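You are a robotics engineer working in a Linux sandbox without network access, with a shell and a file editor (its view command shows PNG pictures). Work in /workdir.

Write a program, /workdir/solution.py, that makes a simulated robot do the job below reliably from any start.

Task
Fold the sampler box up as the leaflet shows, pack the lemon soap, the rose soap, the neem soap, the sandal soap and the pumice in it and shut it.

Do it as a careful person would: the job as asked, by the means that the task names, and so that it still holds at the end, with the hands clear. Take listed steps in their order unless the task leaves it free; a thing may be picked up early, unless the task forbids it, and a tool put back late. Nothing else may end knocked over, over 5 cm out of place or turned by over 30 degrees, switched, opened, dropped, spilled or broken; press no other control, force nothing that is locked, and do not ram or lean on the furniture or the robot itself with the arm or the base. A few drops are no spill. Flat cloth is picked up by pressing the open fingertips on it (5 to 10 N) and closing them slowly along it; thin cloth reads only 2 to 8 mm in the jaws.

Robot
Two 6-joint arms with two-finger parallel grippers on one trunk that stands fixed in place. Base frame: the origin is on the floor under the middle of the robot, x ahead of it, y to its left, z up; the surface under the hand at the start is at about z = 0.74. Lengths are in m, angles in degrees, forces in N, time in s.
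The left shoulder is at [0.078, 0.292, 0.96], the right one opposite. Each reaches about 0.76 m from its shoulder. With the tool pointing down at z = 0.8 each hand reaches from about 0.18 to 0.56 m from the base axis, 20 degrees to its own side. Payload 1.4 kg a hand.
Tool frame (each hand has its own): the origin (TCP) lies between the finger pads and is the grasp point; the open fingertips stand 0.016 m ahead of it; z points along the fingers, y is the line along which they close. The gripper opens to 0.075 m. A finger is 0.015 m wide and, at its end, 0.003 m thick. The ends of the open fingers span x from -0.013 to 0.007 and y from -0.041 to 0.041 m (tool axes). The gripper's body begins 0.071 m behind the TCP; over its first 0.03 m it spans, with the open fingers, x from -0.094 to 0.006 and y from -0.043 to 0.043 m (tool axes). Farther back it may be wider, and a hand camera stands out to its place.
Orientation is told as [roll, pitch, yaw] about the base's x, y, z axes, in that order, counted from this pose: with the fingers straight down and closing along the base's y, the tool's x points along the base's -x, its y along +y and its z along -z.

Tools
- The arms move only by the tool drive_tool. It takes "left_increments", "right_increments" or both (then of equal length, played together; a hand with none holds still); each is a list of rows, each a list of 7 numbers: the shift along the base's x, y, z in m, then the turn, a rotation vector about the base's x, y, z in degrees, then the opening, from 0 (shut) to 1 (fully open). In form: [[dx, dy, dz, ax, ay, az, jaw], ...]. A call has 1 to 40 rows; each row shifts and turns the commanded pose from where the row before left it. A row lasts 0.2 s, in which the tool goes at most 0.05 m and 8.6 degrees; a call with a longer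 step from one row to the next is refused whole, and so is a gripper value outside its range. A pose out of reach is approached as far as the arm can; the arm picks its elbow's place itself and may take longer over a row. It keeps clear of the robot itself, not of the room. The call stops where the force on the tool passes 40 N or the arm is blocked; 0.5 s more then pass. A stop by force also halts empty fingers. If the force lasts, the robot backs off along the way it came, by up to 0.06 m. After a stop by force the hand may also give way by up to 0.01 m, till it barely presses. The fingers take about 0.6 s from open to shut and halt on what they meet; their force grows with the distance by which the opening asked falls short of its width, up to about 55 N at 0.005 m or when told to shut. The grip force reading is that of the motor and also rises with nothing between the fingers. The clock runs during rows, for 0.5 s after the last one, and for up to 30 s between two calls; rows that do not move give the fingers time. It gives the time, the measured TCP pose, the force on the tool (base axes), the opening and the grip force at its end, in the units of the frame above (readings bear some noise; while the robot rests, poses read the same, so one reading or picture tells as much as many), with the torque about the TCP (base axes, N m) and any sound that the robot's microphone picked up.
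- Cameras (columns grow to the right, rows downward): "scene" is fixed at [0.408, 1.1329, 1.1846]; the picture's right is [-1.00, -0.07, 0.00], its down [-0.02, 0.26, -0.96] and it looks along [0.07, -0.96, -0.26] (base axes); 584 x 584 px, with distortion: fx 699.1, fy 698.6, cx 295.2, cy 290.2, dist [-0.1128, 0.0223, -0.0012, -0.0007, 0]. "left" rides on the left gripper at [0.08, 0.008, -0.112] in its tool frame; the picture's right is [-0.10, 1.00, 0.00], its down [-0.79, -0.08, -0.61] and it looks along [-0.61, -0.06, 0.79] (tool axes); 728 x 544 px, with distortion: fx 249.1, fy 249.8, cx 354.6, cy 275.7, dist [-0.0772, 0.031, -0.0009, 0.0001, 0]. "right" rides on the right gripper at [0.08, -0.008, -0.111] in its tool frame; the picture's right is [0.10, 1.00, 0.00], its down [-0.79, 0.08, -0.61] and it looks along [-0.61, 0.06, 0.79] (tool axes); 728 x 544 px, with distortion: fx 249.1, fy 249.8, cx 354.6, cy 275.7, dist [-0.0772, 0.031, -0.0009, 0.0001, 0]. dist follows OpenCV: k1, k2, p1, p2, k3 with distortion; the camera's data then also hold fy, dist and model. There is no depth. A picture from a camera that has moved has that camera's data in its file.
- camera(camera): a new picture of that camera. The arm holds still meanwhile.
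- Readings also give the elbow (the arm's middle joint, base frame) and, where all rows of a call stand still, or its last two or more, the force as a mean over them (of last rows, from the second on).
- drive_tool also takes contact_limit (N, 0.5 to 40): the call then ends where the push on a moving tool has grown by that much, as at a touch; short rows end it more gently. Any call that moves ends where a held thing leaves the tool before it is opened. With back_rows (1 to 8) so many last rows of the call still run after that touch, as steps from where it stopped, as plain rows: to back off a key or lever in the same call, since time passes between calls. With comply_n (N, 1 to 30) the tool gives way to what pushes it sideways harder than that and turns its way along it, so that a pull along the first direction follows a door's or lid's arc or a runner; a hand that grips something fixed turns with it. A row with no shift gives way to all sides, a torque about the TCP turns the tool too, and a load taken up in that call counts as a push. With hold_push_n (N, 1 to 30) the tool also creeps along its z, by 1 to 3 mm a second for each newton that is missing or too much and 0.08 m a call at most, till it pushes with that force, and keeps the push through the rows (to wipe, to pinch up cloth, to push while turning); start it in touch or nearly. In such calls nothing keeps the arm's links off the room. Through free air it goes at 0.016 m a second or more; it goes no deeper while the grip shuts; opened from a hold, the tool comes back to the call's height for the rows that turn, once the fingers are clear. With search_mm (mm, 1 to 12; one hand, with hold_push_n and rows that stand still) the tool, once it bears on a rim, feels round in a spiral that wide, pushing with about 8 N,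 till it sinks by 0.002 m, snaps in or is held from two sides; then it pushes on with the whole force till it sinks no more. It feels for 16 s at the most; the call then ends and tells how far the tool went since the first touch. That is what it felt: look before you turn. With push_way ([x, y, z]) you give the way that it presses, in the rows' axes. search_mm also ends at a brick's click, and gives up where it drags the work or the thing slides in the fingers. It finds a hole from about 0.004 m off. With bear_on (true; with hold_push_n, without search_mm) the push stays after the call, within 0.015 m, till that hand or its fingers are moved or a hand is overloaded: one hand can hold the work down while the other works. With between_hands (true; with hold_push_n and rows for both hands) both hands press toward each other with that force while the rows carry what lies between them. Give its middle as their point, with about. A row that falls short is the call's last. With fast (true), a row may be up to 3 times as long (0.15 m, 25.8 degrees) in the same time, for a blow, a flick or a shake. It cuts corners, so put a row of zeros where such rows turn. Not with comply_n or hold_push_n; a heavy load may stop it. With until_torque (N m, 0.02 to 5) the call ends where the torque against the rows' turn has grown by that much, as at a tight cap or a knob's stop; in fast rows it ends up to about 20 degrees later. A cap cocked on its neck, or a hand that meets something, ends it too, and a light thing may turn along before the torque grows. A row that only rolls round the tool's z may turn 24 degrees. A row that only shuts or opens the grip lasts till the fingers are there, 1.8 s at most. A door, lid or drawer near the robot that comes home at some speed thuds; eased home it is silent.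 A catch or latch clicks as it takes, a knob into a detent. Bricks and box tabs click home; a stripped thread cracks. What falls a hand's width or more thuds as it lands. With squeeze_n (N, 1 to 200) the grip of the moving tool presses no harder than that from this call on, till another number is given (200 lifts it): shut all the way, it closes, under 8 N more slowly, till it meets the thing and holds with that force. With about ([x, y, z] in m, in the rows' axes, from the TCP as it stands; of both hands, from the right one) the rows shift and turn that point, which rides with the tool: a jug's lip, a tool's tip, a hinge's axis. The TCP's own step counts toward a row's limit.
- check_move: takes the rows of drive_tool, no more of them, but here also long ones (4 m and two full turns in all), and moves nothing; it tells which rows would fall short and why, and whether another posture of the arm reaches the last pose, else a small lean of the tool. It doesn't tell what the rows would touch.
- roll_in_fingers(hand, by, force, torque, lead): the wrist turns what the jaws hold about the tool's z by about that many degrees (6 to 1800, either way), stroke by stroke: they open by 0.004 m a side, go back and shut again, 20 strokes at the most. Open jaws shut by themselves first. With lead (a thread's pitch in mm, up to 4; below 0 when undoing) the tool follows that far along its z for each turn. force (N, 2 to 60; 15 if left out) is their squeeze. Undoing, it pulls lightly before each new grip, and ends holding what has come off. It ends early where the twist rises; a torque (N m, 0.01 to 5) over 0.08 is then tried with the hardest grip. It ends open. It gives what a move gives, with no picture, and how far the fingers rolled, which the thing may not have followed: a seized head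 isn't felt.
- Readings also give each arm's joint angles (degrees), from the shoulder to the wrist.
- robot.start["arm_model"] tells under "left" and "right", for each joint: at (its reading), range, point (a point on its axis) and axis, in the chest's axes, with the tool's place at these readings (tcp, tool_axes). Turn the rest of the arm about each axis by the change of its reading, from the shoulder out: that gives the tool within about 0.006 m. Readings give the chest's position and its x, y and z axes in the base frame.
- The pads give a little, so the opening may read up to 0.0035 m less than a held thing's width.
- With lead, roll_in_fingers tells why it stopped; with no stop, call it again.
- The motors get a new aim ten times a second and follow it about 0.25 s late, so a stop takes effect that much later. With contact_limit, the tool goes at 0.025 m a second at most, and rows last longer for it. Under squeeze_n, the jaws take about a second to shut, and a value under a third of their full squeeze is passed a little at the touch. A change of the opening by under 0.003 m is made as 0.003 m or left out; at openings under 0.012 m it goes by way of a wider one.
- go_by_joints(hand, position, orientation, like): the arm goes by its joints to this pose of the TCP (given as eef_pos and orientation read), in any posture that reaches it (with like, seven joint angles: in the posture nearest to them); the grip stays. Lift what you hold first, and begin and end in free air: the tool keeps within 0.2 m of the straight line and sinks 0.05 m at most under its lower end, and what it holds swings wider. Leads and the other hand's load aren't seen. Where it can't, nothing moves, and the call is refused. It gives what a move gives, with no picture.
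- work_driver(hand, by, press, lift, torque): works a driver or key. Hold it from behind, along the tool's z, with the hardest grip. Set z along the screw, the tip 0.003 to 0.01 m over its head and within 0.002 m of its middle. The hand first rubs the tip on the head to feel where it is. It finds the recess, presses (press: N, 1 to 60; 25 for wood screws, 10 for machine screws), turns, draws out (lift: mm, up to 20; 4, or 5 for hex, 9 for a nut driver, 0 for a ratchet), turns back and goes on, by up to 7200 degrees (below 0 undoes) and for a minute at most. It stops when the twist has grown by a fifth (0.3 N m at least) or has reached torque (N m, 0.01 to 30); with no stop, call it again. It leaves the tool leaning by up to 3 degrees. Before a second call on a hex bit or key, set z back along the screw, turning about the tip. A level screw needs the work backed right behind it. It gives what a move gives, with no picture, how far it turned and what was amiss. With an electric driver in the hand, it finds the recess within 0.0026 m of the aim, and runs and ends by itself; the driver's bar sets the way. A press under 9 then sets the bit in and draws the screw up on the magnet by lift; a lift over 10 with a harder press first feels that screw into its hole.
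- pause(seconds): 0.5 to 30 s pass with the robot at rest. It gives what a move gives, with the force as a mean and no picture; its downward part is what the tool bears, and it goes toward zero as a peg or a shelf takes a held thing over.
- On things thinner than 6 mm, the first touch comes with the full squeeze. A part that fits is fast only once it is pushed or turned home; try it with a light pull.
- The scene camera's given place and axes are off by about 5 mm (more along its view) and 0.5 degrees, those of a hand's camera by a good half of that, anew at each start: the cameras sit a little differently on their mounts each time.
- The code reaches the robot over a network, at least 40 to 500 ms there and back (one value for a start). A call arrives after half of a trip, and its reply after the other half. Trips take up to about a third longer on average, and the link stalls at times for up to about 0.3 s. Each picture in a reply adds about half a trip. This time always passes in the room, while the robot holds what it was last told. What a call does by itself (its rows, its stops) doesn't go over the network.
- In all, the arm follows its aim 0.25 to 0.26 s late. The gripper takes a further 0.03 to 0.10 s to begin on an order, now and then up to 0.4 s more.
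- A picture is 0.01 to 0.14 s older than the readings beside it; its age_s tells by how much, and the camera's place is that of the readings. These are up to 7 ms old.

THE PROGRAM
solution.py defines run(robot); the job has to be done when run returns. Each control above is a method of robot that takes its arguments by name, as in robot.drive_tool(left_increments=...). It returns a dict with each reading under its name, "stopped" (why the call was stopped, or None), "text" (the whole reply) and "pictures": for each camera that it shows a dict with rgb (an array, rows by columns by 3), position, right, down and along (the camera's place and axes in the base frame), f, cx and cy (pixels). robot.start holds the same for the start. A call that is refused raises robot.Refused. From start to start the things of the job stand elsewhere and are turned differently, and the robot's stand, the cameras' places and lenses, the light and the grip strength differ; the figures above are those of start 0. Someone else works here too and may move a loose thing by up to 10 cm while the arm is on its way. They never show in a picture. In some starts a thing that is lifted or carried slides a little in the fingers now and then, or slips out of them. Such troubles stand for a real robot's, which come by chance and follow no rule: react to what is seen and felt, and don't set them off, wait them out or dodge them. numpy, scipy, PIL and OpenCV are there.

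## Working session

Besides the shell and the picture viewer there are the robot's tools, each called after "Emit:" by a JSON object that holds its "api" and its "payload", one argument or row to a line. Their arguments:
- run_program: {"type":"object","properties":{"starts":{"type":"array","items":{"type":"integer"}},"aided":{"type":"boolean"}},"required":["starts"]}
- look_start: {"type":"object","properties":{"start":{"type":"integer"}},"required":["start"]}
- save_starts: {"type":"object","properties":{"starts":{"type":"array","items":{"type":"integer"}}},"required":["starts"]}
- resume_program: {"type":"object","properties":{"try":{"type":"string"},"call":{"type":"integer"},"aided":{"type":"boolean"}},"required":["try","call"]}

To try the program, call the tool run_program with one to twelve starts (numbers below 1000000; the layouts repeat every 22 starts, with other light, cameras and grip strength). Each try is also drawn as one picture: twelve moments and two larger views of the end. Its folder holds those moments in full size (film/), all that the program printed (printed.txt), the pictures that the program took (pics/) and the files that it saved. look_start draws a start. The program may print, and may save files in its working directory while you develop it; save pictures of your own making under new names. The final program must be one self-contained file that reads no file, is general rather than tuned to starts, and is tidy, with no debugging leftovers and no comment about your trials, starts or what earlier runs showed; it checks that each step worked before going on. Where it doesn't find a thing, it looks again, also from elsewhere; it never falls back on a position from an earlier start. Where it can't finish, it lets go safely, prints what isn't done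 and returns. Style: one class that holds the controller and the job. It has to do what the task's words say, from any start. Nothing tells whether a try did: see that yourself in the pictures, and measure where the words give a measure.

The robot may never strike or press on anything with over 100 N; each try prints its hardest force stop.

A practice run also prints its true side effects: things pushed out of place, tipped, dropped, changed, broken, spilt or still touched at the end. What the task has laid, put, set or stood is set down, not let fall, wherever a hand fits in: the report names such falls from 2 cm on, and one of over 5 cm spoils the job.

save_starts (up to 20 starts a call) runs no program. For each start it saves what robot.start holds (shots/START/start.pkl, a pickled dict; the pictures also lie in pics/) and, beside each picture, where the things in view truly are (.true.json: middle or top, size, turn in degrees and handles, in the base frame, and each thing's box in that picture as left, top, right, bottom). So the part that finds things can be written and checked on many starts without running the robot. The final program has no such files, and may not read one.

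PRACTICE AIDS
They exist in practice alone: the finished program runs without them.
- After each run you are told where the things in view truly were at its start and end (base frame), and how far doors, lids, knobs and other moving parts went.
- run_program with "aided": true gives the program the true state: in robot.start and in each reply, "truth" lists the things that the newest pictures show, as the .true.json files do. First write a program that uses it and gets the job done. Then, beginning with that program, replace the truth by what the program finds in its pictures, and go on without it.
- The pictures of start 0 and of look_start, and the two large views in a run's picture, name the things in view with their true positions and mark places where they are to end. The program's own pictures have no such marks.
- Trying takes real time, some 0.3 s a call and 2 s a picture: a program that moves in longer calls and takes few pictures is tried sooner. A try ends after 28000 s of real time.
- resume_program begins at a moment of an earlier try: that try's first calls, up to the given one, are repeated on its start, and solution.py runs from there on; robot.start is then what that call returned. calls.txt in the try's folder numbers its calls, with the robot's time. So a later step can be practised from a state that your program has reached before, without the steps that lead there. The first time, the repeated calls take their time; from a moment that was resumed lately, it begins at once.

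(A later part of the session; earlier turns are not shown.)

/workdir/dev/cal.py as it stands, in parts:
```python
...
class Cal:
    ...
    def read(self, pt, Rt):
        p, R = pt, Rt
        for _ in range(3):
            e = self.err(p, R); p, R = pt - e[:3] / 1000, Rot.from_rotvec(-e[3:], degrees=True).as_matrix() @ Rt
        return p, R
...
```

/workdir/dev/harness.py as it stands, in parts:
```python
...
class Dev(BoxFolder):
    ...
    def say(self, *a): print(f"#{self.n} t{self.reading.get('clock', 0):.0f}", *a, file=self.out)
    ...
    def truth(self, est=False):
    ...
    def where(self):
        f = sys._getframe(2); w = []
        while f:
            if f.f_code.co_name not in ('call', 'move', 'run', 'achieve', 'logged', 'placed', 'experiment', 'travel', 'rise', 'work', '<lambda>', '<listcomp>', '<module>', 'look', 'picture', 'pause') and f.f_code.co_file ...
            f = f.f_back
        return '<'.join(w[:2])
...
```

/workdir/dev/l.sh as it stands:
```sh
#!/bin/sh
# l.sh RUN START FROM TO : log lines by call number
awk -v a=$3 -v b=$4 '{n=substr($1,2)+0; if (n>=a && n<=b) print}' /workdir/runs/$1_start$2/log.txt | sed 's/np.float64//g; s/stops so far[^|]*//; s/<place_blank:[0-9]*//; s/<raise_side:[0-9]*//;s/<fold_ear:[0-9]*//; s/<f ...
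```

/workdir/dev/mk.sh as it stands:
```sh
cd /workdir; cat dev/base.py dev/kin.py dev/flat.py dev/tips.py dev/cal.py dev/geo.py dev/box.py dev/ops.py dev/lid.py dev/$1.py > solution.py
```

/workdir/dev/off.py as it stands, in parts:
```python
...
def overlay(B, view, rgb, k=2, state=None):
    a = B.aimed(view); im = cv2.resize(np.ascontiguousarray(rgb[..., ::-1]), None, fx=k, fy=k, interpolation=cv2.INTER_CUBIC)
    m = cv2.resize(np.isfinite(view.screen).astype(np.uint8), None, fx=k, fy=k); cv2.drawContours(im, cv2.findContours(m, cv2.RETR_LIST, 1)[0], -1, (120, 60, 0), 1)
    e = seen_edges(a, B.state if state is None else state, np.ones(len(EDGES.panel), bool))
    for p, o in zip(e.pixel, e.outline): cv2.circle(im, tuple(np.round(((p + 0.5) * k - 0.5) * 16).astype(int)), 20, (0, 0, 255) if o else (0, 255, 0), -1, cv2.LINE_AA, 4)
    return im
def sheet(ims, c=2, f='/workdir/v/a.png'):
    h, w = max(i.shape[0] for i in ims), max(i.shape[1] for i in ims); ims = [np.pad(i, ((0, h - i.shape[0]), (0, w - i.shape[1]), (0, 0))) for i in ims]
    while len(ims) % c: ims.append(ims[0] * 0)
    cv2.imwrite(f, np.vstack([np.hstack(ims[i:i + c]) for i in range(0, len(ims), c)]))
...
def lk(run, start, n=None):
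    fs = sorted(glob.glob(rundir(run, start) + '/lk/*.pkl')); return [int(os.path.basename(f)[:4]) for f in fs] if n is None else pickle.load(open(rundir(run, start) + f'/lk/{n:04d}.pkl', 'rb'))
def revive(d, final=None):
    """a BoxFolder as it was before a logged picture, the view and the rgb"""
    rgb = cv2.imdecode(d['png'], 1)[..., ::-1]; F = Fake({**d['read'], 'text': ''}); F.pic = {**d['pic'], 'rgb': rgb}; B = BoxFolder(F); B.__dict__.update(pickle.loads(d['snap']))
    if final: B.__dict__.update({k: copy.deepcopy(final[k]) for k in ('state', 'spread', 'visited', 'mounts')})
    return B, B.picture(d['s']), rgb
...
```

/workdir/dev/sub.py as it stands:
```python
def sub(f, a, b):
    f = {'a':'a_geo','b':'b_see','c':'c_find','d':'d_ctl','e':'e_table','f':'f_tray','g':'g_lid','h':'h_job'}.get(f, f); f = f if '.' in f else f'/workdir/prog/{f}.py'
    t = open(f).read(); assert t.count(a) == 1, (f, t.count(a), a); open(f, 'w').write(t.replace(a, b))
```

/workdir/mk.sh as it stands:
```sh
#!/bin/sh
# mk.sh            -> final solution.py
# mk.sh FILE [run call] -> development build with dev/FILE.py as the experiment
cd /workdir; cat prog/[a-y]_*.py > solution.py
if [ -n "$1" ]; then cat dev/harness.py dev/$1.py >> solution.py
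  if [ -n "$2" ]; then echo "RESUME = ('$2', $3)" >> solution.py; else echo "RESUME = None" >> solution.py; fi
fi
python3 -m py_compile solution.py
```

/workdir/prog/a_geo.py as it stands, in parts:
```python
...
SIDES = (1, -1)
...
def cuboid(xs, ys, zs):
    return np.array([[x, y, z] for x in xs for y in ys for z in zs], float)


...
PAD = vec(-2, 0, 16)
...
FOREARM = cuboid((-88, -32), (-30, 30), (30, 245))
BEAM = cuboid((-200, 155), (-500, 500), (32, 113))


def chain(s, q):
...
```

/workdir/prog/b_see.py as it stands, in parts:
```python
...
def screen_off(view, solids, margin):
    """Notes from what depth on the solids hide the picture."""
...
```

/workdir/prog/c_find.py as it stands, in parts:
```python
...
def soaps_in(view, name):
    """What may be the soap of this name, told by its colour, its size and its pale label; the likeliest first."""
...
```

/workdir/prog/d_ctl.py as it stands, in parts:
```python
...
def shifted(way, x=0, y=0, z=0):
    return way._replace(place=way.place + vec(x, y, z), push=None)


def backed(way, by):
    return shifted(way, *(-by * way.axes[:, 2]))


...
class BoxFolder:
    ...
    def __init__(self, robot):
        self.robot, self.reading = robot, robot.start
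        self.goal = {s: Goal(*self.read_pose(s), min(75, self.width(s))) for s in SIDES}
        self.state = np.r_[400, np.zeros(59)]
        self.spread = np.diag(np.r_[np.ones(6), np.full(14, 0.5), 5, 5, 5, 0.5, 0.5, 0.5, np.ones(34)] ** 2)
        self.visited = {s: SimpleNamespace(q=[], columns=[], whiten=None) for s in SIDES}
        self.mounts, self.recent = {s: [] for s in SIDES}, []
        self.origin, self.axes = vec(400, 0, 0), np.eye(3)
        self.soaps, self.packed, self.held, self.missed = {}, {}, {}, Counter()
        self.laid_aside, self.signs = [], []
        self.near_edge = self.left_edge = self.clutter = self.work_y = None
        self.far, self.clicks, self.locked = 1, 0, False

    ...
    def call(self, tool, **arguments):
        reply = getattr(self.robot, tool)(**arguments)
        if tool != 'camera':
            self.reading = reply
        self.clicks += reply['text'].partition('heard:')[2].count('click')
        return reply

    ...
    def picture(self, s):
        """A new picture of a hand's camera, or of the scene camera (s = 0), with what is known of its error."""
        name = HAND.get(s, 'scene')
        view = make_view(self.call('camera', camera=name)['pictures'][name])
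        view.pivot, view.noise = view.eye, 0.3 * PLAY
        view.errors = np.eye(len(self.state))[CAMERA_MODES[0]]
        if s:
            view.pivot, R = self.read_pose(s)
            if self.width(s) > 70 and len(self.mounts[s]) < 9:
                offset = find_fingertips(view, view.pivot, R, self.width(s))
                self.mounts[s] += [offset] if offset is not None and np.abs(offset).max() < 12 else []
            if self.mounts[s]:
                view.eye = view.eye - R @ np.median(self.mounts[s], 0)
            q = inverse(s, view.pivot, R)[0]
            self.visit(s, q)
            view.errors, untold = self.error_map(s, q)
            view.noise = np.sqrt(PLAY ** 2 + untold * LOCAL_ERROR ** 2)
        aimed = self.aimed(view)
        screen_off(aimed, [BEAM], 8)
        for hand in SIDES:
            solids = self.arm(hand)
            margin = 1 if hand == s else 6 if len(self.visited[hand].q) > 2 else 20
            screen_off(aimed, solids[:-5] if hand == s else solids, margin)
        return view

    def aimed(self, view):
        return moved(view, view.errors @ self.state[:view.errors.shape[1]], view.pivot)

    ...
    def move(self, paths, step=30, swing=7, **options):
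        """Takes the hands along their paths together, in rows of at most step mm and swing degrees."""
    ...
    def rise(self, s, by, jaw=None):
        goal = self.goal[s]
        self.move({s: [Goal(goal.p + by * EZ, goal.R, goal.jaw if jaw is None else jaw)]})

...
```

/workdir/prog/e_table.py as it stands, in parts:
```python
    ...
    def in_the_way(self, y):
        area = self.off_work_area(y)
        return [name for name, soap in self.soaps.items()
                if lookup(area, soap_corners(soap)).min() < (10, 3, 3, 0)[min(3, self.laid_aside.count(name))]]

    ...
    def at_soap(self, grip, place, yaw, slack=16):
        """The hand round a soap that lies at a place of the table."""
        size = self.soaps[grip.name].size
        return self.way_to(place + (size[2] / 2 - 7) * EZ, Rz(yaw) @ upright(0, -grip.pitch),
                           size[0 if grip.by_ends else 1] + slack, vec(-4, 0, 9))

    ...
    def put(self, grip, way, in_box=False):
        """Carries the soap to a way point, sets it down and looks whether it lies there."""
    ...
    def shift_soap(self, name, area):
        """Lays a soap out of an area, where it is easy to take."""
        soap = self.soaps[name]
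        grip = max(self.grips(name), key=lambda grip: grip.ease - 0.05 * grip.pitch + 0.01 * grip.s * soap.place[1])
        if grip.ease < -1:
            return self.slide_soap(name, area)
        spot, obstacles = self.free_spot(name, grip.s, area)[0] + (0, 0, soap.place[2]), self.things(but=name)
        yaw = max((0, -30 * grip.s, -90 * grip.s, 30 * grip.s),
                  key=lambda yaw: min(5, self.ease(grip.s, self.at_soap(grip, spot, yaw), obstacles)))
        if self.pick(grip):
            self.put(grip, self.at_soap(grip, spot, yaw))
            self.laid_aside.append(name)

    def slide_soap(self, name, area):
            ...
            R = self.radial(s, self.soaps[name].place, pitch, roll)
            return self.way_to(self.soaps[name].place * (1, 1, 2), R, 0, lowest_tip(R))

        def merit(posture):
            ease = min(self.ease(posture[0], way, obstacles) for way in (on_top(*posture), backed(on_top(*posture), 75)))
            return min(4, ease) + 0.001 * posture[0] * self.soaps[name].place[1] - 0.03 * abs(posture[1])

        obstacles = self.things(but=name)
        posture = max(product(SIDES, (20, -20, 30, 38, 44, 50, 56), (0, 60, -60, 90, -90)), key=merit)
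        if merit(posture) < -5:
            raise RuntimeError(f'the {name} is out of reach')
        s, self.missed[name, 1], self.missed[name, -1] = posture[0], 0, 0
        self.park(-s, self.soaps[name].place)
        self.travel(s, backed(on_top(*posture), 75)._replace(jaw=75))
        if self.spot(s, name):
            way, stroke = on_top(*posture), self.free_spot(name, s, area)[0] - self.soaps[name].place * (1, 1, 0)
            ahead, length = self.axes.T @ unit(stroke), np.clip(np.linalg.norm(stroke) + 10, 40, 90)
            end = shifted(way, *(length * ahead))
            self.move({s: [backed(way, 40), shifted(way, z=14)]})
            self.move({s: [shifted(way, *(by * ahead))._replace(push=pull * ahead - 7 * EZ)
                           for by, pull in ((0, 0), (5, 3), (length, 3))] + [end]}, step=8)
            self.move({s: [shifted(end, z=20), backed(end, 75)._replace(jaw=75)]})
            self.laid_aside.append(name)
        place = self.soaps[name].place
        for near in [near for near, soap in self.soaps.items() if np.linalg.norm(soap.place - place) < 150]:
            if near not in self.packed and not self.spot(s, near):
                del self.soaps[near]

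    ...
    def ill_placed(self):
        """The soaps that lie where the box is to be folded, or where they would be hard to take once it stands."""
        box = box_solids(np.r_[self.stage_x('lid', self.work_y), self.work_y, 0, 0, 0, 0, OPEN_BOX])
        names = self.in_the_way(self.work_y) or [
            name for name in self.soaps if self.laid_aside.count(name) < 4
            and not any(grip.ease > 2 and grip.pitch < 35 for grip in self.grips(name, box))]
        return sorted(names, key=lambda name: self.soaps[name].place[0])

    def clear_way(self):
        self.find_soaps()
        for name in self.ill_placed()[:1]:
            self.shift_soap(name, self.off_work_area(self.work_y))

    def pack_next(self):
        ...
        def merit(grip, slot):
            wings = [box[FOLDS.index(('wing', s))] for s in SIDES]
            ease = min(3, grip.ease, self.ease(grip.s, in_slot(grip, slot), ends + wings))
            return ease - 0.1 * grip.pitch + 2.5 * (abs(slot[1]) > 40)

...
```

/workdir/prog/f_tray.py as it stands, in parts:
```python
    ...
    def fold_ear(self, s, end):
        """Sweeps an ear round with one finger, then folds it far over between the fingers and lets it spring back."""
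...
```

```bash
cd /workdir && sed -n 1,58p prog/b_see.py; cat dev/off.py; cat /tmp/m4.py
```

```text
# ---------------------------------------------------------------- pictures

def make_view(picture):
    """A picture with its camera, white-balanced, and maps of card colour and of thin dark lines."""
    rgb = cv2.GaussianBlur(np.asarray(picture['rgb'], np.float32), (0, 0), 0.6)
    some = rgb[::4, ::4].reshape(-1, 3)
    some = some[(some.mean(1) > 35) & (some.max(1) < 245)]
    some /= some.mean(1, keepdims=True)
    tint = some[:, 0] - some[:, 2]
    rgb /= np.median(some[np.abs(tint - np.sort(tint)[len(tint) // 4]) < 0.12], 0)
    red, green, blue = cv2.split(rgb)
    total = red + green + blue + 20
    warm, leafy = (red - blue) / total, (green - (red + blue) / 2) / total
    card = np.clip(warm / 0.125, 0, 1) * np.clip((0.33 - warm) / 0.05, 0, 1)
    card *= np.clip((0.06 - np.abs(leafy - 0.008)) / 0.025, 0, 1)
    light = np.log(total)
    dark = cv2.morphologyEx(light, cv2.MORPH_BLACKHAT, np.ones((9, 9))) * (cv2.blur(card, (7, 7)) > 0.6)
    return SimpleNamespace(
        eye=np.array(picture['position']) * 1000 - TABLE,
        axes=np.array([picture['right'], picture['down'], picture['along']], float).T,
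        focal=vec(picture['f'], picture.get('fy', picture['f'])), centre=vec(picture['cx'], picture['cy']),
        lens=np.array(picture.get('dist', np.zeros(5)), float), grey=total / 3, warm=warm, leafy=leafy,
        card=card, dark=dark, screen=np.full(total.shape, np.inf, np.float32))


def moved(view, shift, pivot):
    """The view with its camera shifted and turned about a pivot."""
    R = turn(shift[3:])
    return SimpleNamespace(**{**vars(view), 'eye': pivot + shift[:3] + R @ (view.eye - pivot), 'axes': R @ view.axes})


def project(view, points):
    seen = (points - view.eye) @ view.axes
    x, y = (seen[:, :2] / np.maximum(seen[:, 2:], 5)).T
    k1, k2, p1, p2, k3 = view.lens
    r2 = np.minimum(x * x + y * y, 6)
    radial = 1 + r2 * (k1 + r2 * (k2 + r2 * k3))
    bent = np.c_[x * radial + 2 * p1 * x * y + p2 * (r2 + 2 * x * x), y * radial + 2 * p2 * x * y + p1 * (r2 + 2 * y * y)]
    return np.clip(bent * view.focal + view.centre, -9999, 9999), seen[:, 2]


def rays(view, pixels):
    flat = ((np.array(pixels, float) - view.centre) / view.focal).reshape(-1, 1, 2)
    flat = cv2.undistortPointsIter(flat, np.eye(3), view.lens, None, None, (3, 30, 1e-9))[:, 0]
    return np.c_[flat, np.ones(len(flat))] @ view.axes.T


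def on_plane(view, pixels, z):
    d = rays(view, pixels)
    return view.eye + d * ((z - view.eye[2]) / np.minimum(d[:, 2:], -1e-3))


def sample(image, pixels, outside=0.0):
    pixels = np.asarray(pixels, np.float32)
    flat = pixels.reshape(len(pixels), -1, 2)
    return cv2.remap(image, flat, None, cv2.INTER_LINEAR, borderValue=outside).reshape(pixels.shape[:-1])


"""offline helpers for the real program"""
import pickle, glob, json, time, os, sys, copy
exec(''.join(open(f).read() for f in sorted(glob.glob('/workdir/prog/[a-y]_*.py'))))
np.set_printoptions(precision=1, suppress=True, linewidth=220)
TN = {'front wall': 'front', 'wall top': 'top', 'inner wall': 'inner', 'back wall': 'back', 'lid': 'lid', 'lid flap': 'flap'}
for _s in SIDES: TN.update({f'{HAND[_s]} side': ('side', _s), f'{HAND[_s]} front ear': ('ear', _s, -1), f'{HAND[_s]} back ear': ('ear', _s, 1), f'{HAND[_s]} lid wing': ('wing', _s)})
AB = ['', 'F', 'T', 'I', 'B', 'L', 'P', 'sl', 'fl', 'bl', 'wl', 'sr', 'fr', 'br', 'wr']
def rundir(n, start='*'): return sorted(glob.glob('/workdir/runs/*'))[-1] if n == 'last' else glob.glob(f'/workdir/runs/{int(n):03d}_start{start}')[0]
def png_for(d, meta):
    for f in glob.glob(d + '/pics/*.json'):
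        j = json.load(open(f))
        if np.allclose(j.get('position', 9), meta['position'], atol=2e-4) and abs(j.get('age_s', 0) - meta.get('age_s', 0)) < 1e-6: return f[:-5] + '.png'
class Fake:
    def __init__(s, read): s.start = read
    def camera(s, camera): return {'pictures': {camera: s.pic}, 'text': ''}
def overlay(B, view, rgb, k=2, state=None):
    a = B.aimed(view); im = cv2.resize(np.ascontiguousarray(rgb[..., ::-1]), None, fx=k, fy=k, interpolation=cv2.INTER_CUBIC)
    m = cv2.resize(np.isfinite(view.screen).astype(np.uint8), None, fx=k, fy=k); cv2.drawContours(im, cv2.findContours(m, cv2.RETR_LIST, 1)[0], -1, (120, 60, 0), 1)
    e = seen_edges(a, B.state if state is None else state, np.ones(len(EDGES.panel), bool))
    for p, o in zip(e.pixel, e.outline): cv2.circle(im, tuple(np.round(((p + 0.5) * k - 0.5) * 16).astype(int)), 20, (0, 0, 255) if o else (0, 255, 0), -1, cv2.LINE_AA, 4)
    return im
def sheet(ims, c=2, f='/workdir/v/a.png'):
    h, w = max(i.shape[0] for i in ims), max(i.shape[1] for i in ims); ims = [np.pad(i, ((0, h - i.shape[0]), (0, w - i.shape[1]), (0, 0))) for i in ims]
    while len(ims) % c: ims.append(ims[0] * 0)
    cv2.imwrite(f, np.vstack([np.hstack(ims[i:i + c]) for i in range(0, len(ims), c)]))
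import types; sys.modules['sol'] = types.ModuleType('sol'); sys.modules['sol'].Goal = Goal; sys.modules['sol'].Way = Way
def lk(run, start, n=None):
    fs = sorted(glob.glob(rundir(run, start) + '/lk/*.pkl')); return [int(os.path.basename(f)[:4]) for f in fs] if n is None else pickle.load(open(rundir(run, start) + f'/lk/{n:04d}.pkl', 'rb'))
def revive(d, final=None):
    """a BoxFolder as it was before a logged picture, the view and the rgb"""
    rgb = cv2.imdecode(d['png'], 1)[..., ::-1]; F = Fake({**d['read'], 'text': ''}); F.pic = {**d['pic'], 'rgb': rgb}; B = BoxFolder(F); B.__dict__.update(pickle.loads(d['snap']))
    if final: B.__dict__.update({k: copy.deepcopy(final[k]) for k in ('state', 'spread', 'visited', 'mounts')})
    return B, B.picture(d['s']), rgb
def ck(run, start, n=None):
    fs = sorted(glob.glob(rundir(run, start) + '/ck/*.pkl'), key=lambda f: int(os.path.basename(f)[:-4])); return pickle.load(open(fs[-1] if n is None else rundir(run, start) + f'/ck/{n}.pkl', 'rb'))
exec(open('/workdir/dev/off.py').read())
def load(run,start,n=None):
    c=ck(run,start,n); B=BoxFolder(Fake({**c['reading'],'text':''})); B.__dict__.update(c); return B
if __name__=='__main__':
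    print(sorted(int(os.path.basename(f)[:-4]) for f in glob.glob(rundir(90,14)+'/ck/*')))
    B=load(90,14,sorted(int(os.path.basename(f)[:-4]) for f in glob.glob(rundir(90,14)+'/ck/*'))[1]); self=B; name='lemon soap'
    print(B.state[:6],B.work_y,{k:v.place for k,v in B.soaps.items()})
    def on_top(s, pitch, roll):
        place = self.soaps[name].place * (1, 1, 2)
        h=math.degrees(math.atan2(place[1] - s * 300, place[0] - 60))
        R = self.axes.T @ Rz(h) @ upright(0, -pitch, roll)
        return Way(self.axes.T @ (place -6*Rz(h)[:,0]- self.origin), R, 0, lowest_tip(R))
    ob=B.things(but=name)
    for s in SIDES:
        for pitch in (40,44,48,52,56):
            print(s,pitch,[f'{B.ease(s,on_top(s,pitch,r),ob):.0f}/{inverse(s,*B.pose(s,on_top(s,pitch,r))[:2])[1]:.0f}' for r in (0,30,-30,60,-60,90,-90)])
    im=np.dstack([(B.clutter>0)*(B.on_table()>0)*120+40]*3).astype(np.uint8); im[footprint(B.things())]=(0,0,255); cv2.imwrite('v/a.png',cv2.resize(np.ascontiguousarray(im[::-1,::-1]),None,fx=2,fy=2))
```

```bash
cd /workdir && cat > /tmp/e3.py <<'EOF'
exec(open('/workdir/dev/sub.py').read())
sub('a', """BEAM = cuboid((-200, 155), (-500, 500), (32, 113))
""", """BEAM = cuboid((-200, 155), (-500, 500), (32, 113))
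BEAM_FRONT = [cuboid((100, 150), (y, y + 50), (32, 110)) for y in range(-500, 500, 50)]
""")
sub('d', "screen_off(aimed, [BEAM], 8)", "screen_off(aimed, BEAM_FRONT, 3)")
sub('e', """            self.move({s: [backed(way, 40), shifted(way, z=14)]})
""", """            self.rise(s, 0, 0)
            self.move({s: [backed(way, 40), shifted(way, z=14)]})
""")
EOF
python3 /tmp/e3.py; cat > /tmp/n1.py <<'EOF'
exec(open('/workdir/dev/off.py').read())
ims=[]
for n in (47,51,53,56,64,66):
    d=lk(93,11,n); B,v,rgb=revive(d); f=soaps_in(B.aimed(v),'lemon soap')
    print(n,v.eye.round(),[(s.place.round(),round(s.match,2),s.likely) for s in f])
    ims.append(overlay(B,v,rgb,1))
sheet(ims[:4])
EOF
python3 /tmp/n1.py
```

```text
47 [201. 138. 184.] [(array([208., 121.,   9.]), np.float64(0.87), np.True_)]
51 [199. 126. 234.] [(array([204., 123.,   9.]), np.float64(0.89), np.True_)]
53 [199. 127. 234.] [(array([207., 121.,   9.]), np.float64(0.89), np.True_)]
56 [198. 127. 234.] [(array([207., 120.,   9.]), np.float64(0.89), np.True_)]
64 [194. 129. 232.] [(array([208., 121.,   9.]), np.float64(0.89), np.True_)]
66 [194. 129. 232.] [(array([208., 121.,   9.]), np.float64(0.9), np.True_)]
```

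View /workdir/v/a.png

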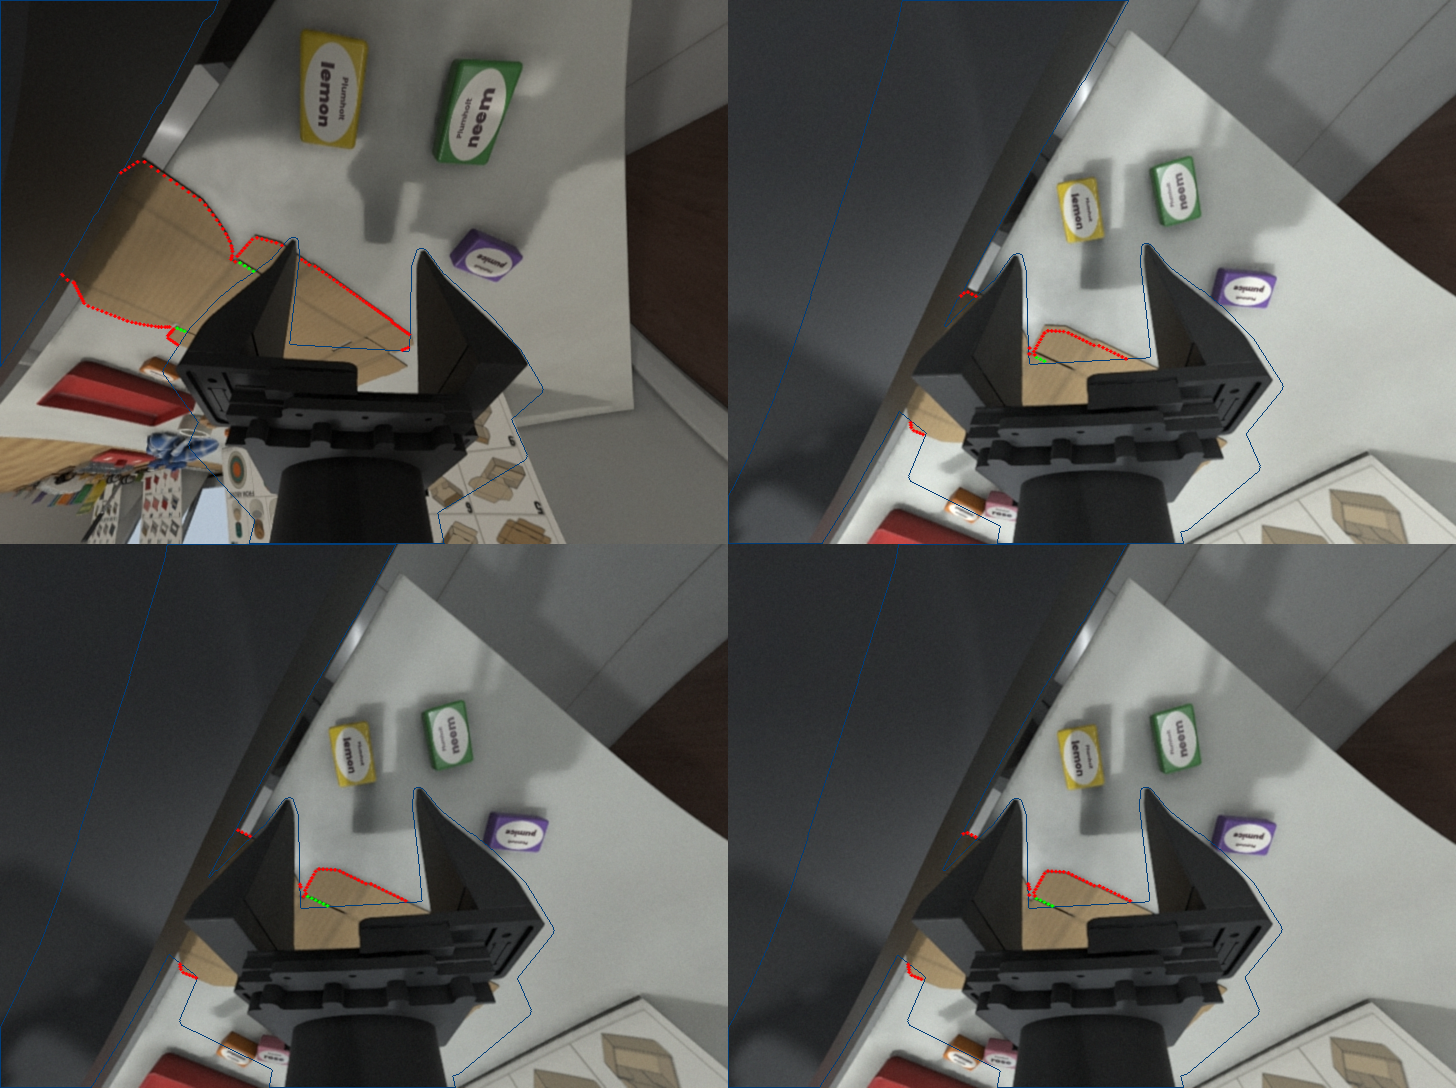

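```bash
cd /workdir && cat > /tmp/e4.py <<'EOF'
exec(open('/workdir/dev/sub.py').read())
sub('d', "self.laid_aside, self.signs = [], []", "self.laid_aside, self.tackled, self.signs = Counter(), Counter(), []")
sub('e', "min(3, self.laid_aside.count(name))", "min(3, self.laid_aside[name])")
sub('e', """            self.put(grip, self.at_soap(grip, spot, yaw))
            self.laid_aside.append(name)""", """            self.put(grip, self.at_soap(grip, spot, yaw))
            self.laid_aside[name] += 1""")
sub('e', """            self.laid_aside.append(name)
        place =""", """            self.laid_aside[name] += 1
            self.missed[name, posture] = 0
        place =""")
sub('e', "if self.laid_aside.count(name) < 4", "if self.tackled[name] < 5")
sub('e', """        for name in self.ill_placed()[:1]:
""", """        for name in self.ill_placed()[:1]:
            self.tackled[name] += 1
""")
sub('e', """        posture = max(product(SIDES, (20, -20, 30, 38, 44, 50, 56), (0, 60, -60, 90, -90)), key=merit)
        if merit(posture) < -5:
            raise RuntimeError(f'the {name} is out of reach')
""", """        postures = [posture for posture in product(SIDES, (20, -20, 30, 38, 44, 50, 56), (0, 60, -60, 90, -90))
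                    if merit(posture) > -5]
        if not postures:
            raise RuntimeError(f'the {name} is out of reach')
        posture = max(postures, key=lambda posture: merit(posture) - 2 * self.missed[name, posture])
        self.missed[name, posture] += 1
""")
EOF
python3 /tmp/e4.py; grep -n laid_aside prog/* dev/*.py /tmp/m3.py | cut -c1-150; for r in runs/093_start* runs/092_start14; do echo $r; grep "fold_ear:\(2[3-9]\)\|===== fold a\|TROUB" $r/log.txt | grep -v LOOK | sed 's/np.float64//g; s/ t[0-9]* / /' | awk '/=====/{printf "\n"; next} {print}' >/dev/null; done; W=170 X='park\|inspect:4\|approach:2\|hold' dev/l.sh 093 1 135 180
```

```text
prog/d_ctl.py:76:        self.laid_aside, self.tackled, self.signs = Counter(), Counter(), []
prog/e_table.py:66:                if lookup(area, soap_corners(soap)).min() < (10, 3, 3, 0)[min(3, self.laid_aside[name])]]
prog/e_table.py:268:            self.laid_aside[name] += 1
prog/e_table.py:299:            self.laid_aside[name] += 1
runs/093_start1
runs/093_start11
runs/093_start13
runs/093_start15
runs/093_start21
runs/093_start22
runs/093_start4
runs/093_start6
runs/092_start14
#135 inspect:5 LOOK left ok 249/314 s9 0.2s [361,-57,1 e+1,-2,-0.4] sl92 fl-32 bl90 sr91 fr-29 br90
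#135 ===== fold a left ear in [361,-57,1 e+1,-2,-0.4] sl92 fl-32 bl90 sr91 fr-29 br90
#144 approach:4 LOOK left ok 176/194 s5 0.1s [361,-57,1 e-1,-2,-0.4] sl92 fl-32 bl90 sr91 fr-29~ br90
#145 fold_ear:23 l@-72,117,35 w0.0 F-2,1,1 [361,-57,1] sl92 fl-32 br90 
#146 fold_ear:24 l@-64,65,37 w51.1 F-3,-1,3 [364,-52,-1] sl92 fl87 br89 
#147 fold_ear:25 l@-61,72,40 w28.3 F-6,1,6 [366,-54,-1] sl92 fl90 br89 
#148 fold_ear:27 l@-59,76,40 w14.3 F-4,-2,6 [367,-54,-1] sl91 fl92 br89 
#149 fold_ear:28 [367,-54,-1] sl91 fl92 br89 
#150 fold_ear:29 l@-64,62,36 w50.8 F-1,4,4 [367,-54,-1] sl92 fl88 br89 
#151 fold_ear:30 l@-60,56,78 w50.4 F2,-2,-0 [366,-55,-1] sl91 fl53 br89 
#156 inspect:5 LOOK left ok 294/310 s3 0.2s [366,-55,-1 e-0,-3,+0.1] sl91 fl53 bl90 sr91 fr-29 br89
#156 ===== fold a left ear in [366,-55,-1 e-0,-3,+0.1] sl91 fl53 bl90 sr91 fr-29 br89
#165 approach:4 LOOK left ok 110/113 s2 0.1s [366,-55,-1 e+0,-2,+0.4] sl91~ fl53 bl90~ sr91~ fr-29~ br89
#166 fold_ear:23 l@-113,68,36 w0.0 F-1,1,1 [366,-55,-1] sl91 fl53 br89 
#167 fold_ear:24 l@-61,64,37 w50.8 F-3,0,1 [368,-51,-2] sl92 fl91 br89 
#168 fold_ear:25 l@-62,69,40 w33.9 F-6,0,2 [369,-54,-1 t1] sl92 fl94 br89 
#169 fold_ear:27 l@-62,73,39 w25.5 F-9,3,4 [369,-54,-1] sl92 fl94 br89 
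#170 fold_ear:28 [369,-54,-1] sl92 fl94 br89 
#171 fold_ear:29 l@-69,61,37 w49.7 F-2,1,2 [370,-55,-1] sl92 fl87 br89 
#172 fold_ear:30 l@-62,55,79 w49.7 F1,-1,-1 [370,-55,-1] sl92 fl55 br89 
#177 inspect:5 LOOK left ok 298/309 s2 0.2s [370,-55,-1 e-0,-3,+0.3] sl92 fl55 bl90 sr90 fr-29 br89
#178 END [370,-55,-1 e-0,-3,+0.3] sl92 fl55 bl90 sr90 fr-29 br89
```

```bash
cd /workdir && cat > /tmp/ears.py <<'EOF'
import re,glob,sys
for d in sys.argv[1:]:
  for f in sorted(glob.glob(f'/workdir/runs/{d}_start*/log.txt')):
    L=open(f).read().replace('np.float64','').split('\n'); cur=None; out=[]
    for i,l in enumerate(L):
        if '===== fold a' in l: cur=dict(side=l.split('fold a ')[1][0], rows=[]); out.append(cur)
        elif '=====' in l: cur=None
        elif cur is not None and re.search(r' fold_ear:(2[3-9]|3\d) [lr]@',l): cur['rows'].append(l)
        elif cur is not None and 'inspect:5 LOOK' in l: cur['last']=l
    print(f.split('/')[3])
    for c in out:
        if len(c['rows'])<4: continue
        u=float(re.search(r'@(-?\d+)',c['rows'][1])[1]); k=('f' if u<0 else 'b')+c['side']
        if k[0]=='b' and not (len(sys.argv)>9): 
            a=re.search(k+r'(-?\d+)',c.get('last',''));
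            if a and int(a[1])>78: continue
        t=''
        for r in c['rows'][1:4]:
            a=re.search(' '+k+r'(-?\d+)',r); t+=re.search(r'@(\S+ w\S+)',r)[1]+' '+(a[1] if a else '-')+' | '
        a=re.search(k+r'(-?\d+)',c.get('last','')); e=re.search(r'\[.*\]',c.get('last',''))
        print('  ',k,t,'->',a and a[1], e and e[0].split(' e')[-1])
EOF
python3 /tmp/ears.py 093 092 088
```

```text
093_start1
   bl 44,74,33 w47.6 128 | 35,69,33 w28.0 146 | 33,73,33 w21.3 154 |  -> None None
   br 45,-76,33 w48.3 129 | 32,-70,33 w28.3 148 | 31,-72,33 w22.7 154 |  -> None None
   fl -64,65,37 w51.1 87 | -61,72,40 w28.3 90 | -59,76,40 w14.3 92 |  -> None None
   fl -61,64,37 w50.8 91 | -62,69,40 w33.9 94 | -62,73,39 w25.5 94 |  -> None None
093_start11
093_start13
   bl 47,77,30 w48.5 127 | 31,70,31 w29.0 147 | 30,72,31 w24.5 152 |  -> None None
   br 46,-75,33 w48.3 124 | 32,-70,33 w29.0 145 | 31,-72,33 w23.0 152 |  -> None None
   fl -66,71,33 w47.8 85 | -59,71,34 w28.5 88 | -49,71,35 w14.0 112 |  -> None None
   fl -58,74,31 w47.8 120 | -43,70,31 w26.5 145 | -40,73,30 w19.5 156 |  -> None None
   fr -56,-65,35 w48.0 107 | -42,-70,34 w28.8 140 | -40,-73,34 w22.0 150 |  -> None None
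093_start15
   bl 45,77,31 w48.3 126 | 31,70,31 w29.1 145 | 30,73,31 w22.4 154 |  -> None None
   br 46,-76,32 w48.6 129 | 33,-69,32 w28.8 147 | 33,-73,32 w20.8 156 |  -> None None
   fl -65,68,35 w48.0 84 | -56,70,37 w28.8 89 | -52,71,37 w15.0 101 |  -> None None
   fl -57,70,34 w47.7 110 | -43,71,33 w29.1 137 | -41,73,34 w19.2 153 |  -> None None
   fr -60,-69,33 w48.3 99 | -50,-73,35 w29.1 122 | -43,-77,34 w17.3 151 |  -> None None
093_start21
   bl 45,75,33 w47.7 128 | 32,69,33 w28.8 147 | 31,72,33 w23.2 154 |  -> None None
   br 45,-77,33 w48.4 129 | 32,-70,34 w28.5 147 | 31,-73,34 w22.9 154 |  -> None None
   fl -66,69,37 w48.0 84 | -59,71,38 w28.8 89 | -56,71,38 w14.6 94 |  -> None None
   fl -57,70,35 w48.0 113 | -42,68,34 w28.8 141 | -41,72,33 w22.0 151 |  -> None None
   fr -65,-69,36 w48.0 87 | -57,-70,37 w28.8 91 | -50,-71,37 w14.6 106 |  -> None None
   fr -56,-70,33 w48.4 113 | -40,-68,33 w29.1 141 | -39,-71,33 w23.2 149 |  -> None None
093_start22
   bl 45,76,32 w47.7 129 | 30,70,33 w29.0 148 | 29,72,33 w24.1 153 |  -> None None
   br 43,-78,32 w48.4 132 | 30,-71,33 w27.8 151 | 29,-73,33 w24.9 154 |  -> None None
   fl -66,67,35 w48.3 83 | -57,68,37 w28.2 89 | -52,69,37 w14.3 99 |  -> None None
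   fl -57,69,33 w48.4 111 | -43,70,33 w29.3 140 | -43,73,33 w22.2 150 |  -> None None
   fr -67,-70,36 w48.6 82 | -56,-71,37 w28.6 89 | -50,-71,37 w13.9 104 |  -> None None
   fr -58,-71,35 w48.4 113 | -43,-69,34 w28.3 140 | -41,-73,34 w21.5 150 |  -> None None
093_start4
   bl 44,75,33 w47.7 128 | 32,69,33 w27.9 147 | 30,72,33 w22.9 154 |  -> None None
   br 46,-77,31 w48.4 124 | 33,-70,30 w29.0 144 | 32,-73,31 w22.2 152 |  -> None None
   fl -67,68,36 w47.9 80 | -58,67,38 w28.3 86 | -55,69,37 w14.9 91 |  -> None None
   fl -57,68,33 w47.7 109 | -44,70,33 w28.6 138 | -44,72,33 w21.7 149 |  -> None None
   fr -55,-69,33 w48.0 111 | -42,-71,34 w28.6 140 | -40,-73,32 w22.3 150 |  -> None None
093_start6
   bl 45,75,31 w48.3 128 | 31,69,31 w29.2 146 | 30,71,33 w23.1 154 |  -> None None
   br 47,-76,31 w47.7 128 | 33,-69,32 w29.0 146 | 32,-72,33 w23.1 153 |  -> None None
   fl -55,67,34 w48.3 108 | -43,69,33 w29.8 138 | -43,73,33 w19.9 152 |  -> None None
   fr -65,-68,36 w48.3 85 | -57,-69,37 w28.6 88 | -50,-70,37 w14.1 101 |  -> None None
   fr -56,-69,33 w47.9 114 | -40,-68,34 w28.6 142 | -38,-71,33 w23.3 150 |  -> None None
092_start0
   bl 44,78,31 w48.2 131 | 30,71,31 w28.3 149 | 29,73,31 w24.4 153 |  -> None None
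   br 44,-77,30 w48.2 132 | 31,-71,31 w28.4 149 | 30,-73,31 w23.7 154 |  -> None None
   fl -56,69,31 w48.0 111 | -42,71,32 w29.7 138 | -41,75,32 w22.4 150 |  -> None None
   fr -65,-67,35 w48.2 89 | -65,-72,38 w33.5 89 | -65,-76,37 w22.3 89 |  -> None None
   fr -59,-68,33 w48.2 110 | -41,-68,33 w29.0 140 | -40,-70,33 w22.0 152 |  -> None None
092_start11
092_start14
   bl 44,77,32 w48.1 130 | 31,71,31 w27.5 150 | 30,73,31 w22.7 156 |  -> None None
   br 45,-76,31 w47.5 130 | 30,-70,32 w29.7 148 | 29,-73,31 w22.1 156 |  -> None None
   fl -63,67,36 w50.6 87 | -58,70,38 w29.2 91 | -56,74,39 w14.2 94 |  -> None None
   fl -55,68,33 w47.5 111 | -42,71,34 w29.2 138 | -39,72,32 w22.3 150 |  -> None None
   fr -58,-68,32 w48.1 106 | -48,-73,33 w28.3 134 | -44,-76,33 w19.1 150 |  -> None None
092_start21
   bl 44,79,31 w48.0 131 | 31,71,31 w29.1 147 | 30,73,32 w23.2 154 |  -> None None
   br 43,-76,33 w47.4 129 | 29,-69,33 w29.5 147 | 28,-72,33 w25.1 152 |  -> None None
   fl -58,71,33 w47.7 110 | -43,71,32 w30.1 138 | -44,74,32 w21.4 150 |  -> None None
   fr -68,-66,36 w48.0 80 | -59,-65,38 w28.2 87 | -52,-68,37 w14.3 102 |  -> None None
   fr -58,-70,34 w48.4 112 | -44,-68,35 w28.8 137 | -42,-71,33 w22.0 149 |  -> None None
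088_start11
   bl 44,78,31 w48.3 129 | 31,71,31 w28.5 146 | 30,73,31 w23.2 152 |  -> None None
   br 42,-76,32 w47.6 131 | 29,-70,33 w28.8 149 | 28,-71,32 w23.7 154 |  -> None None
   fl -58,69,33 w47.8 111 | -43,70,33 w28.3 141 | -43,73,33 w20.2 152 |  -> None None
   fr -70,-68,35 w48.3 76 | -58,-64,36 w28.8 92 | -53,-71,35 w14.5 105 |  -> None None
   fr -58,-68,32 w47.8 113 | -44,-68,33 w28.3 140 | -43,-71,33 w17.7 156 |  -> None None
088_start13
   bl 42,76,33 w47.5 132 | 29,70,33 w29.0 148 | 28,71,33 w25.3 152 |  -> None None
   br 46,-76,36 w48.3 125 | 33,-70,35 w29.0 144 | 32,-73,35 w22.2 153 |  -> None None
   fl -75,68,36 w47.8 73 | -60,66,37 w29.0 88 | -55,69,37 w14.5 98 |  -> None None
   fl -57,69,32 w48.5 113 | -44,70,34 w28.5 138 | -45,73,34 w21.5 149 |  -> None None
   fr -58,-66,31 w48.3 108 | -46,-72,32 w29.7 139 | -43,-74,32 w19.5 152 |  -> None None
088_start14
   bl 46,79,31 w47.5 128 | 33,71,31 w28.8 147 | 33,75,31 w22.5 154 |  -> None None
   br 45,-75,30 w48.2 131 | 30,-69,30 w28.4 149 | 30,-71,30 w23.4 154 |  -> None None
   fl -57,69,33 w47.7 105 | -42,72,33 w28.8 139 | -41,74,32 w22.0 149 |  -> None None
   fr -61,-69,34 w48.2 100 | -58,-69,36 w40.9 103 | -48,-77,34 w14.6 152 |  -> None None
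088_start3
   bl 45,76,33 w48.3 127 | 32,70,30 w29.0 147 | 31,73,31 w20.8 157 |  -> None None
   br 45,-77,32 w47.7 128 | 32,-70,33 w29.2 147 | 30,-73,33 w23.1 153 |  -> None None
   fl -64,69,36 w48.1 84 | -56,71,37 w29.0 89 | -53,71,37 w14.5 95 |  -> None None
   fl -56,69,35 w48.1 113 | -42,70,34 w27.5 142 | -41,71,34 w21.8 150 |  -> None None
   fr -57,-69,34 w47.9 105 | -47,-72,34 w29.0 132 | -46,-75,33 w18.9 148 |  -> None None
```

```bash
cd /workdir && sed -n 175,262p prog/a_geo.py; ls runs/093_start1 runs/093_start1/film; sed -n 140,160p runs/093_start1/calls.txt | cut -c1-150
```

```text
def finger_points(jaw, sides=SIDES, length=72):
    """Points along the edges of the fingers, from their tips."""
    zs = np.arange(16, 16 - length - 1, -2.0)
    table = np.array(FINGER[::-1])
    a, b, t = [np.interp(zs, table[:, 0], column) for column in table.T[1:]]
    return np.vstack([np.c_[x, s * (jaw / 2 + y), zs - 16] for s in sides for x in (a, b) for y in (0 * t, t)])


def foremost(points, direction):
    """The point that leads in a direction, evened out where several do."""
    along = points @ direction
    weight = np.exp((along - along.max()) / 0.8)
    return weight @ points / weight.sum()


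def lowest_tip(R):
    """The point of the shut fingertips that meets a level top first."""
    return TIP + foremost(finger_points(0, length=0), -R[2])


def arm_solids(s, q, p, R, jaw):
    """The gripper at pose p, R and the links of its arm."""
    places, axes = chain(s, q)
    links = [places[4] + WRIST_MOTOR @ axes[3].T, places[3] + WRIST_LINK @ axes[3].T, places[2] + FOREARM @ axes[2].T]
    return [p + part @ R.T for part in finger_solids(jaw) + GRIPPER] + links


def upright(lean=0, pitch=0, yaw=0):
    """Fingers down, closing along v; the hand leans to the left by lean and toward the lid by pitch."""
    return Ry(pitch) @ Rx(-lean) @ Rz(yaw) @ DOWN


def sideways(s, lean, pitch=0):
    """Fingers down, closing along u, camera outward; the hand leans out to its own side."""
    return upright(s * lean, pitch, -90 * s)


# ---------------------------------------------------------------- the box

def mirrored(half):
    return half + [(u, -v) for u, v in half[::-1]]


def cut_blank():
    """Each panel: its parent, a point of its crease, the way from there into the panel, its flat outline."""
    panels = {
        'base': (None, (0, 0), (0, 0), mirrored([(-64.5, 81.5), (64.5, 81.5)])),
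        'front': ('base', (-64.5, 0), (-1, 0), mirrored([(-113.6, 83), (-64.5, 83)])),
        'top': ('front', (-113.6, 0), (-1, 0), mirrored([(-120.2, 79.3), (-113.6, 79.3)])),
        'inner': ('top', (-120.2, 0), (-1, 0),
                  mirrored([(-166, 28), (-169, 29), (-169, 62), (-166, 63), (-166, 76.5), (-120.2, 79.3)])),
        'back': ('base', (64.5, 0), (1, 0), mirrored([(64.5, 82), (113.7, 82)])),
        'lid': ('back', (113.7, 0), (1, 0), mirrored([(113.7, 77), (232.9, 77)])),
        'flap': ('lid', (232.9, 0), (1, 0), mirrored([(232.9, 71.5), (273, 60)]))}
    side = [(-61, 81.5), (-61, 130.5), (61, 130.5), (61, 81.5)]
    ears = {-1: [(-119.5, 85.5), (-119.5, 119), (-100, 129), (-61, 129), (-61, 85.5)],
            1: [(61, 85.5), (61, 128), (97.5, 128), (117, 118), (117, 85.5)]}
    wing = [(119, 77), (122, 87), (129, 96), (139, 104), (151, 111), (164, 117.3), (210, 117.3), (225, 77)]
    for s in SIDES:
        panels['side', s] = ('base', (0, s * 81.5), (0, s), [(u, s * v) for u, v in side[::s]])
        for end, ear in ears.items():
            panels['ear', s, end] = (('side', s), (end * 61, 0), (end, 0), [(u, s * v) for u, v in ear[::s]])
        panels['wing', s] = ('lid', (0, s * 77), (0, s), [(u, s * v) for u, v in wing[::s]])
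    keys = list(panels)
    return keys, [SimpleNamespace(parent=keys.index(parent or 'base'), crease=vec(*at, 1.5),
                                  axis=vec(way[1], -way[0], 0), outline=np.array(outline, float))
                  for parent, at, way, outline in panels.values()]


def carried_by():
    """Tells for panel i and crease k whether folding k moves i."""
    moves = np.eye(len(PANELS), dtype=bool)
    for i, panel in enumerate(PANELS):
        moves[i] |= moves[panel.parent]
    return moves


def edge_samples():
    """Points along the panels' edges, halfway through the card; cut tells a cut edge from a crease."""
    rows = []
    for i, panel in enumerate(PANELS):
        creases = [p for k, p in enumerate(PANELS) if k and (k == i or p.parent == i)]
        for a, b in zip(panel.outline, np.roll(panel.outline, -1, 0)):
            length, along = np.linalg.norm(b - a), unit(b - a)
            cut = not any(abs(np.cross(p.axis, vec(*a, 1.5) - p.crease)[2]) + abs(np.cross(p.axis, vec(*along, 0))[2])
                          < 0.01 for p in creases)
runs/093_start1:
calls.txt
ck
film
film.png
lk
log.txt
pics
printed.txt
solution.py

runs/093_start1/film:
00_0s.png
01_6s.png
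02_31s.png
03_51s.png
04_77s.png
05_95s.png
06_130s.png
07_161s.png
08_210s.png
09_246s.png
10_310s.png
11_356s.png
140 279.5 s drive_tool
141 281.1 s drive_tool
142 282.2 s drive_tool
143 285.8 s drive_tool
144 285.9 s camera
145 286.9 s drive_tool
146 293.6 s drive_tool
147 295.2 s drive_tool
148 296.1 s drive_tool
149 302.7 s pause
150 304.1 s drive_tool
151 305.1 s drive_tool
152 306.4 s drive_tool
153 307.8 s drive_tool
154 310.2 s drive_tool
155 313.6 s drive_tool
156 313.6 s camera
157 316.4 s drive_tool
158 317.5 s drive_tool
159 320.1 s drive_tool
160 320.2 s camera
```

```bash
cd /workdir && cat > dev/x3.py <<'EOF'
def experiment(D):
    real = D.move; ims = []
    def move(paths, **k):
        if D.where().startswith('fold_ear') and not any(isinstance(p[0], Goal) for p in paths.values()):
            (s, p), = paths.items()
            for w in p:
                real({s: [w]}, **k); r = D.call('camera', camera='left'); D.say('   want', (w.place + w.axes @ (PAD - w.point)).round(), round(w.jaw), D.truth())
                cv2.imwrite(f'e{D.n}.png', np.asarray(r['pictures']['left']['rgb'])[..., ::-1])
        else: real(paths, **k)
    D.move = move
    D.fold_ear(1, -1)
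EOF
sh mk.sh x3 093_start1 135
```

```text
(no output)
```

Emit:
{"api": "resume_program", "payload": {
  "try": "093_start1",
  "call": 135,
  "aided": true
}}

```text
start 1: the program ran to its end; ended at 325 s after 56 calls; force stops 0; side effects: none; picture: runs/094_start1/film.png
truly, at the start (base frame, m): sampler box middle [0.415, -0.055, 0.741], turned -78.0 degrees; lemon soap middle [0.317, 0.212, 0.749], turned 87.0 degrees; sampler box inside top [0.417, -0.055, 0.743], turned -78.0 degrees; rose soap middle [0.315, -0.247, 0.749], turned 68.0 degrees; neem soap middle [0.5, 0.223, 0.749], turned -72.0 degrees; sandal soap middle [0.311, -0.318, 0.749], turned 17.0 degrees; pumice middle [0.428, 0.207, 0.749], turned -22.0 degrees; sampler box wall top middle [0.3, -0.078, 0.741], turned to -0.0 degrees (shut 90.0, open 0.0); sampler box front wall middle [0.328, -0.073, 0.741], turned to -0.0 degrees (shut 90.0, open 0.0); sampler box inner wall middle [0.273, -0.084, 0.741], turned to -0.0 degrees (shut 90.0, open 0.0); sampler box right front ear middle [0.348, -0.177, 0.741], turned to -0.0 degrees (shut 90.0, open 0.0); sampler box right side middle [0.436, -0.159, 0.741], turned to -0.0 degrees (shut 90.0, open 0.0); sampler box left front ear middle [0.305, 0.031, 0.741], turned to -0.0 degrees (shut 90.0, open 0.0); sampler box left side middle [0.394, 0.049, 0.741], turned to -0.0 degrees (shut 90.0, open 0.0); sampler box back wall middle [0.503, -0.037, 0.741], turned to -0.0 degrees (shut 90.0, open 0.0); sampler box right back ear middle [0.523, -0.141, 0.741], turned to 0.0 degrees (shut 90.0, open 0.0)
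truly, at the end (base frame, m): sampler box middle [0.365, -0.064, 0.742], turned -88.0 degrees; lemon soap middle [0.317, 0.212, 0.749], turned 87.0 degrees; sampler box inside top [0.367, -0.064, 0.743], turned -88.0 degrees; rose soap middle [0.413, -0.264, 0.749], turned 58.0 degrees; neem soap middle [0.5, 0.223, 0.749], turned -72.0 degrees; sandal soap middle [0.311, -0.318, 0.749], turned 17.0 degrees; pumice middle [0.428, 0.207, 0.749], turned -22.0 degrees; sampler box left side middle [0.362, 0.017, 0.766], turned to 92.0 degrees (shut 90.0, open 0.0); sampler box left back ear middle [0.424, -0.008, 0.765], turned to 89.7 degrees (shut 90.0, open 0.0); sampler box left front ear middle [0.284, -0.01, 0.765], turned to 52.4 degrees (shut 90.0, open 0.0); sampler box right back ear middle [0.429, -0.115, 0.766], turned to 89.3 degrees (shut 90.0, open 0.0); sampler box front wall middle [0.276, -0.067, 0.742], turned to 0.0 degrees (shut 90.0, open 0.0); sampler box right side middle [0.369, -0.145, 0.766], turned to 90.6 degrees (shut 90.0, open 0.0); sampler box back wall middle [0.455, -0.06, 0.742], turned to -0.1 degrees (shut 90.0, open 0.0); sampler box wall top middle [0.248, -0.069, 0.742], turned to 0.4 degrees (shut 90.0, open 0.0); sampler box right front ear middle [0.283, -0.163, 0.766], turned to -29.2 degrees (shut 90.0, open 0.0)
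truly, parts that move: sampler box wall top turns from 90 (shut) to 0 (open) degrees: -0 at the start, -0 to 0.4 on the way, 0.4 at the end; sampler box front wall turns from 90 (shut) to 0 (open) degrees: -0 at the start, -0 to 0.4 on the way, 0 at the end; sampler box inner wall turns from 90 (shut) to 0 (open) degrees: -0 at the start, -0 to -0 on the way, -0 at the end; sampler box right front ear turns from 90 (shut) to 0 (open) degrees: -0 at the start, -57 to -0 on the way, -29.2 at the end; sampler box right side turns from 90 (shut) to 0 (open) degrees: -0 at the start, -0 to 154.2 on the way, 90.6 at the end; sampler box left front ear turns from 90 (shut) to 0 (open) degrees: -0 at the start, -61.1 to 90.5 on the way, 52.4 at the end; sampler box left side turns from 90 (shut) to 0 (open) degrees: -0 at the start, -0 to 155.4 on the way, 92 at the end; sampler box back wall turns from 90 (shut) to 0 (open) degrees: -0 at the start, -0.6 to -0 on the way, -0.1 at the end
```

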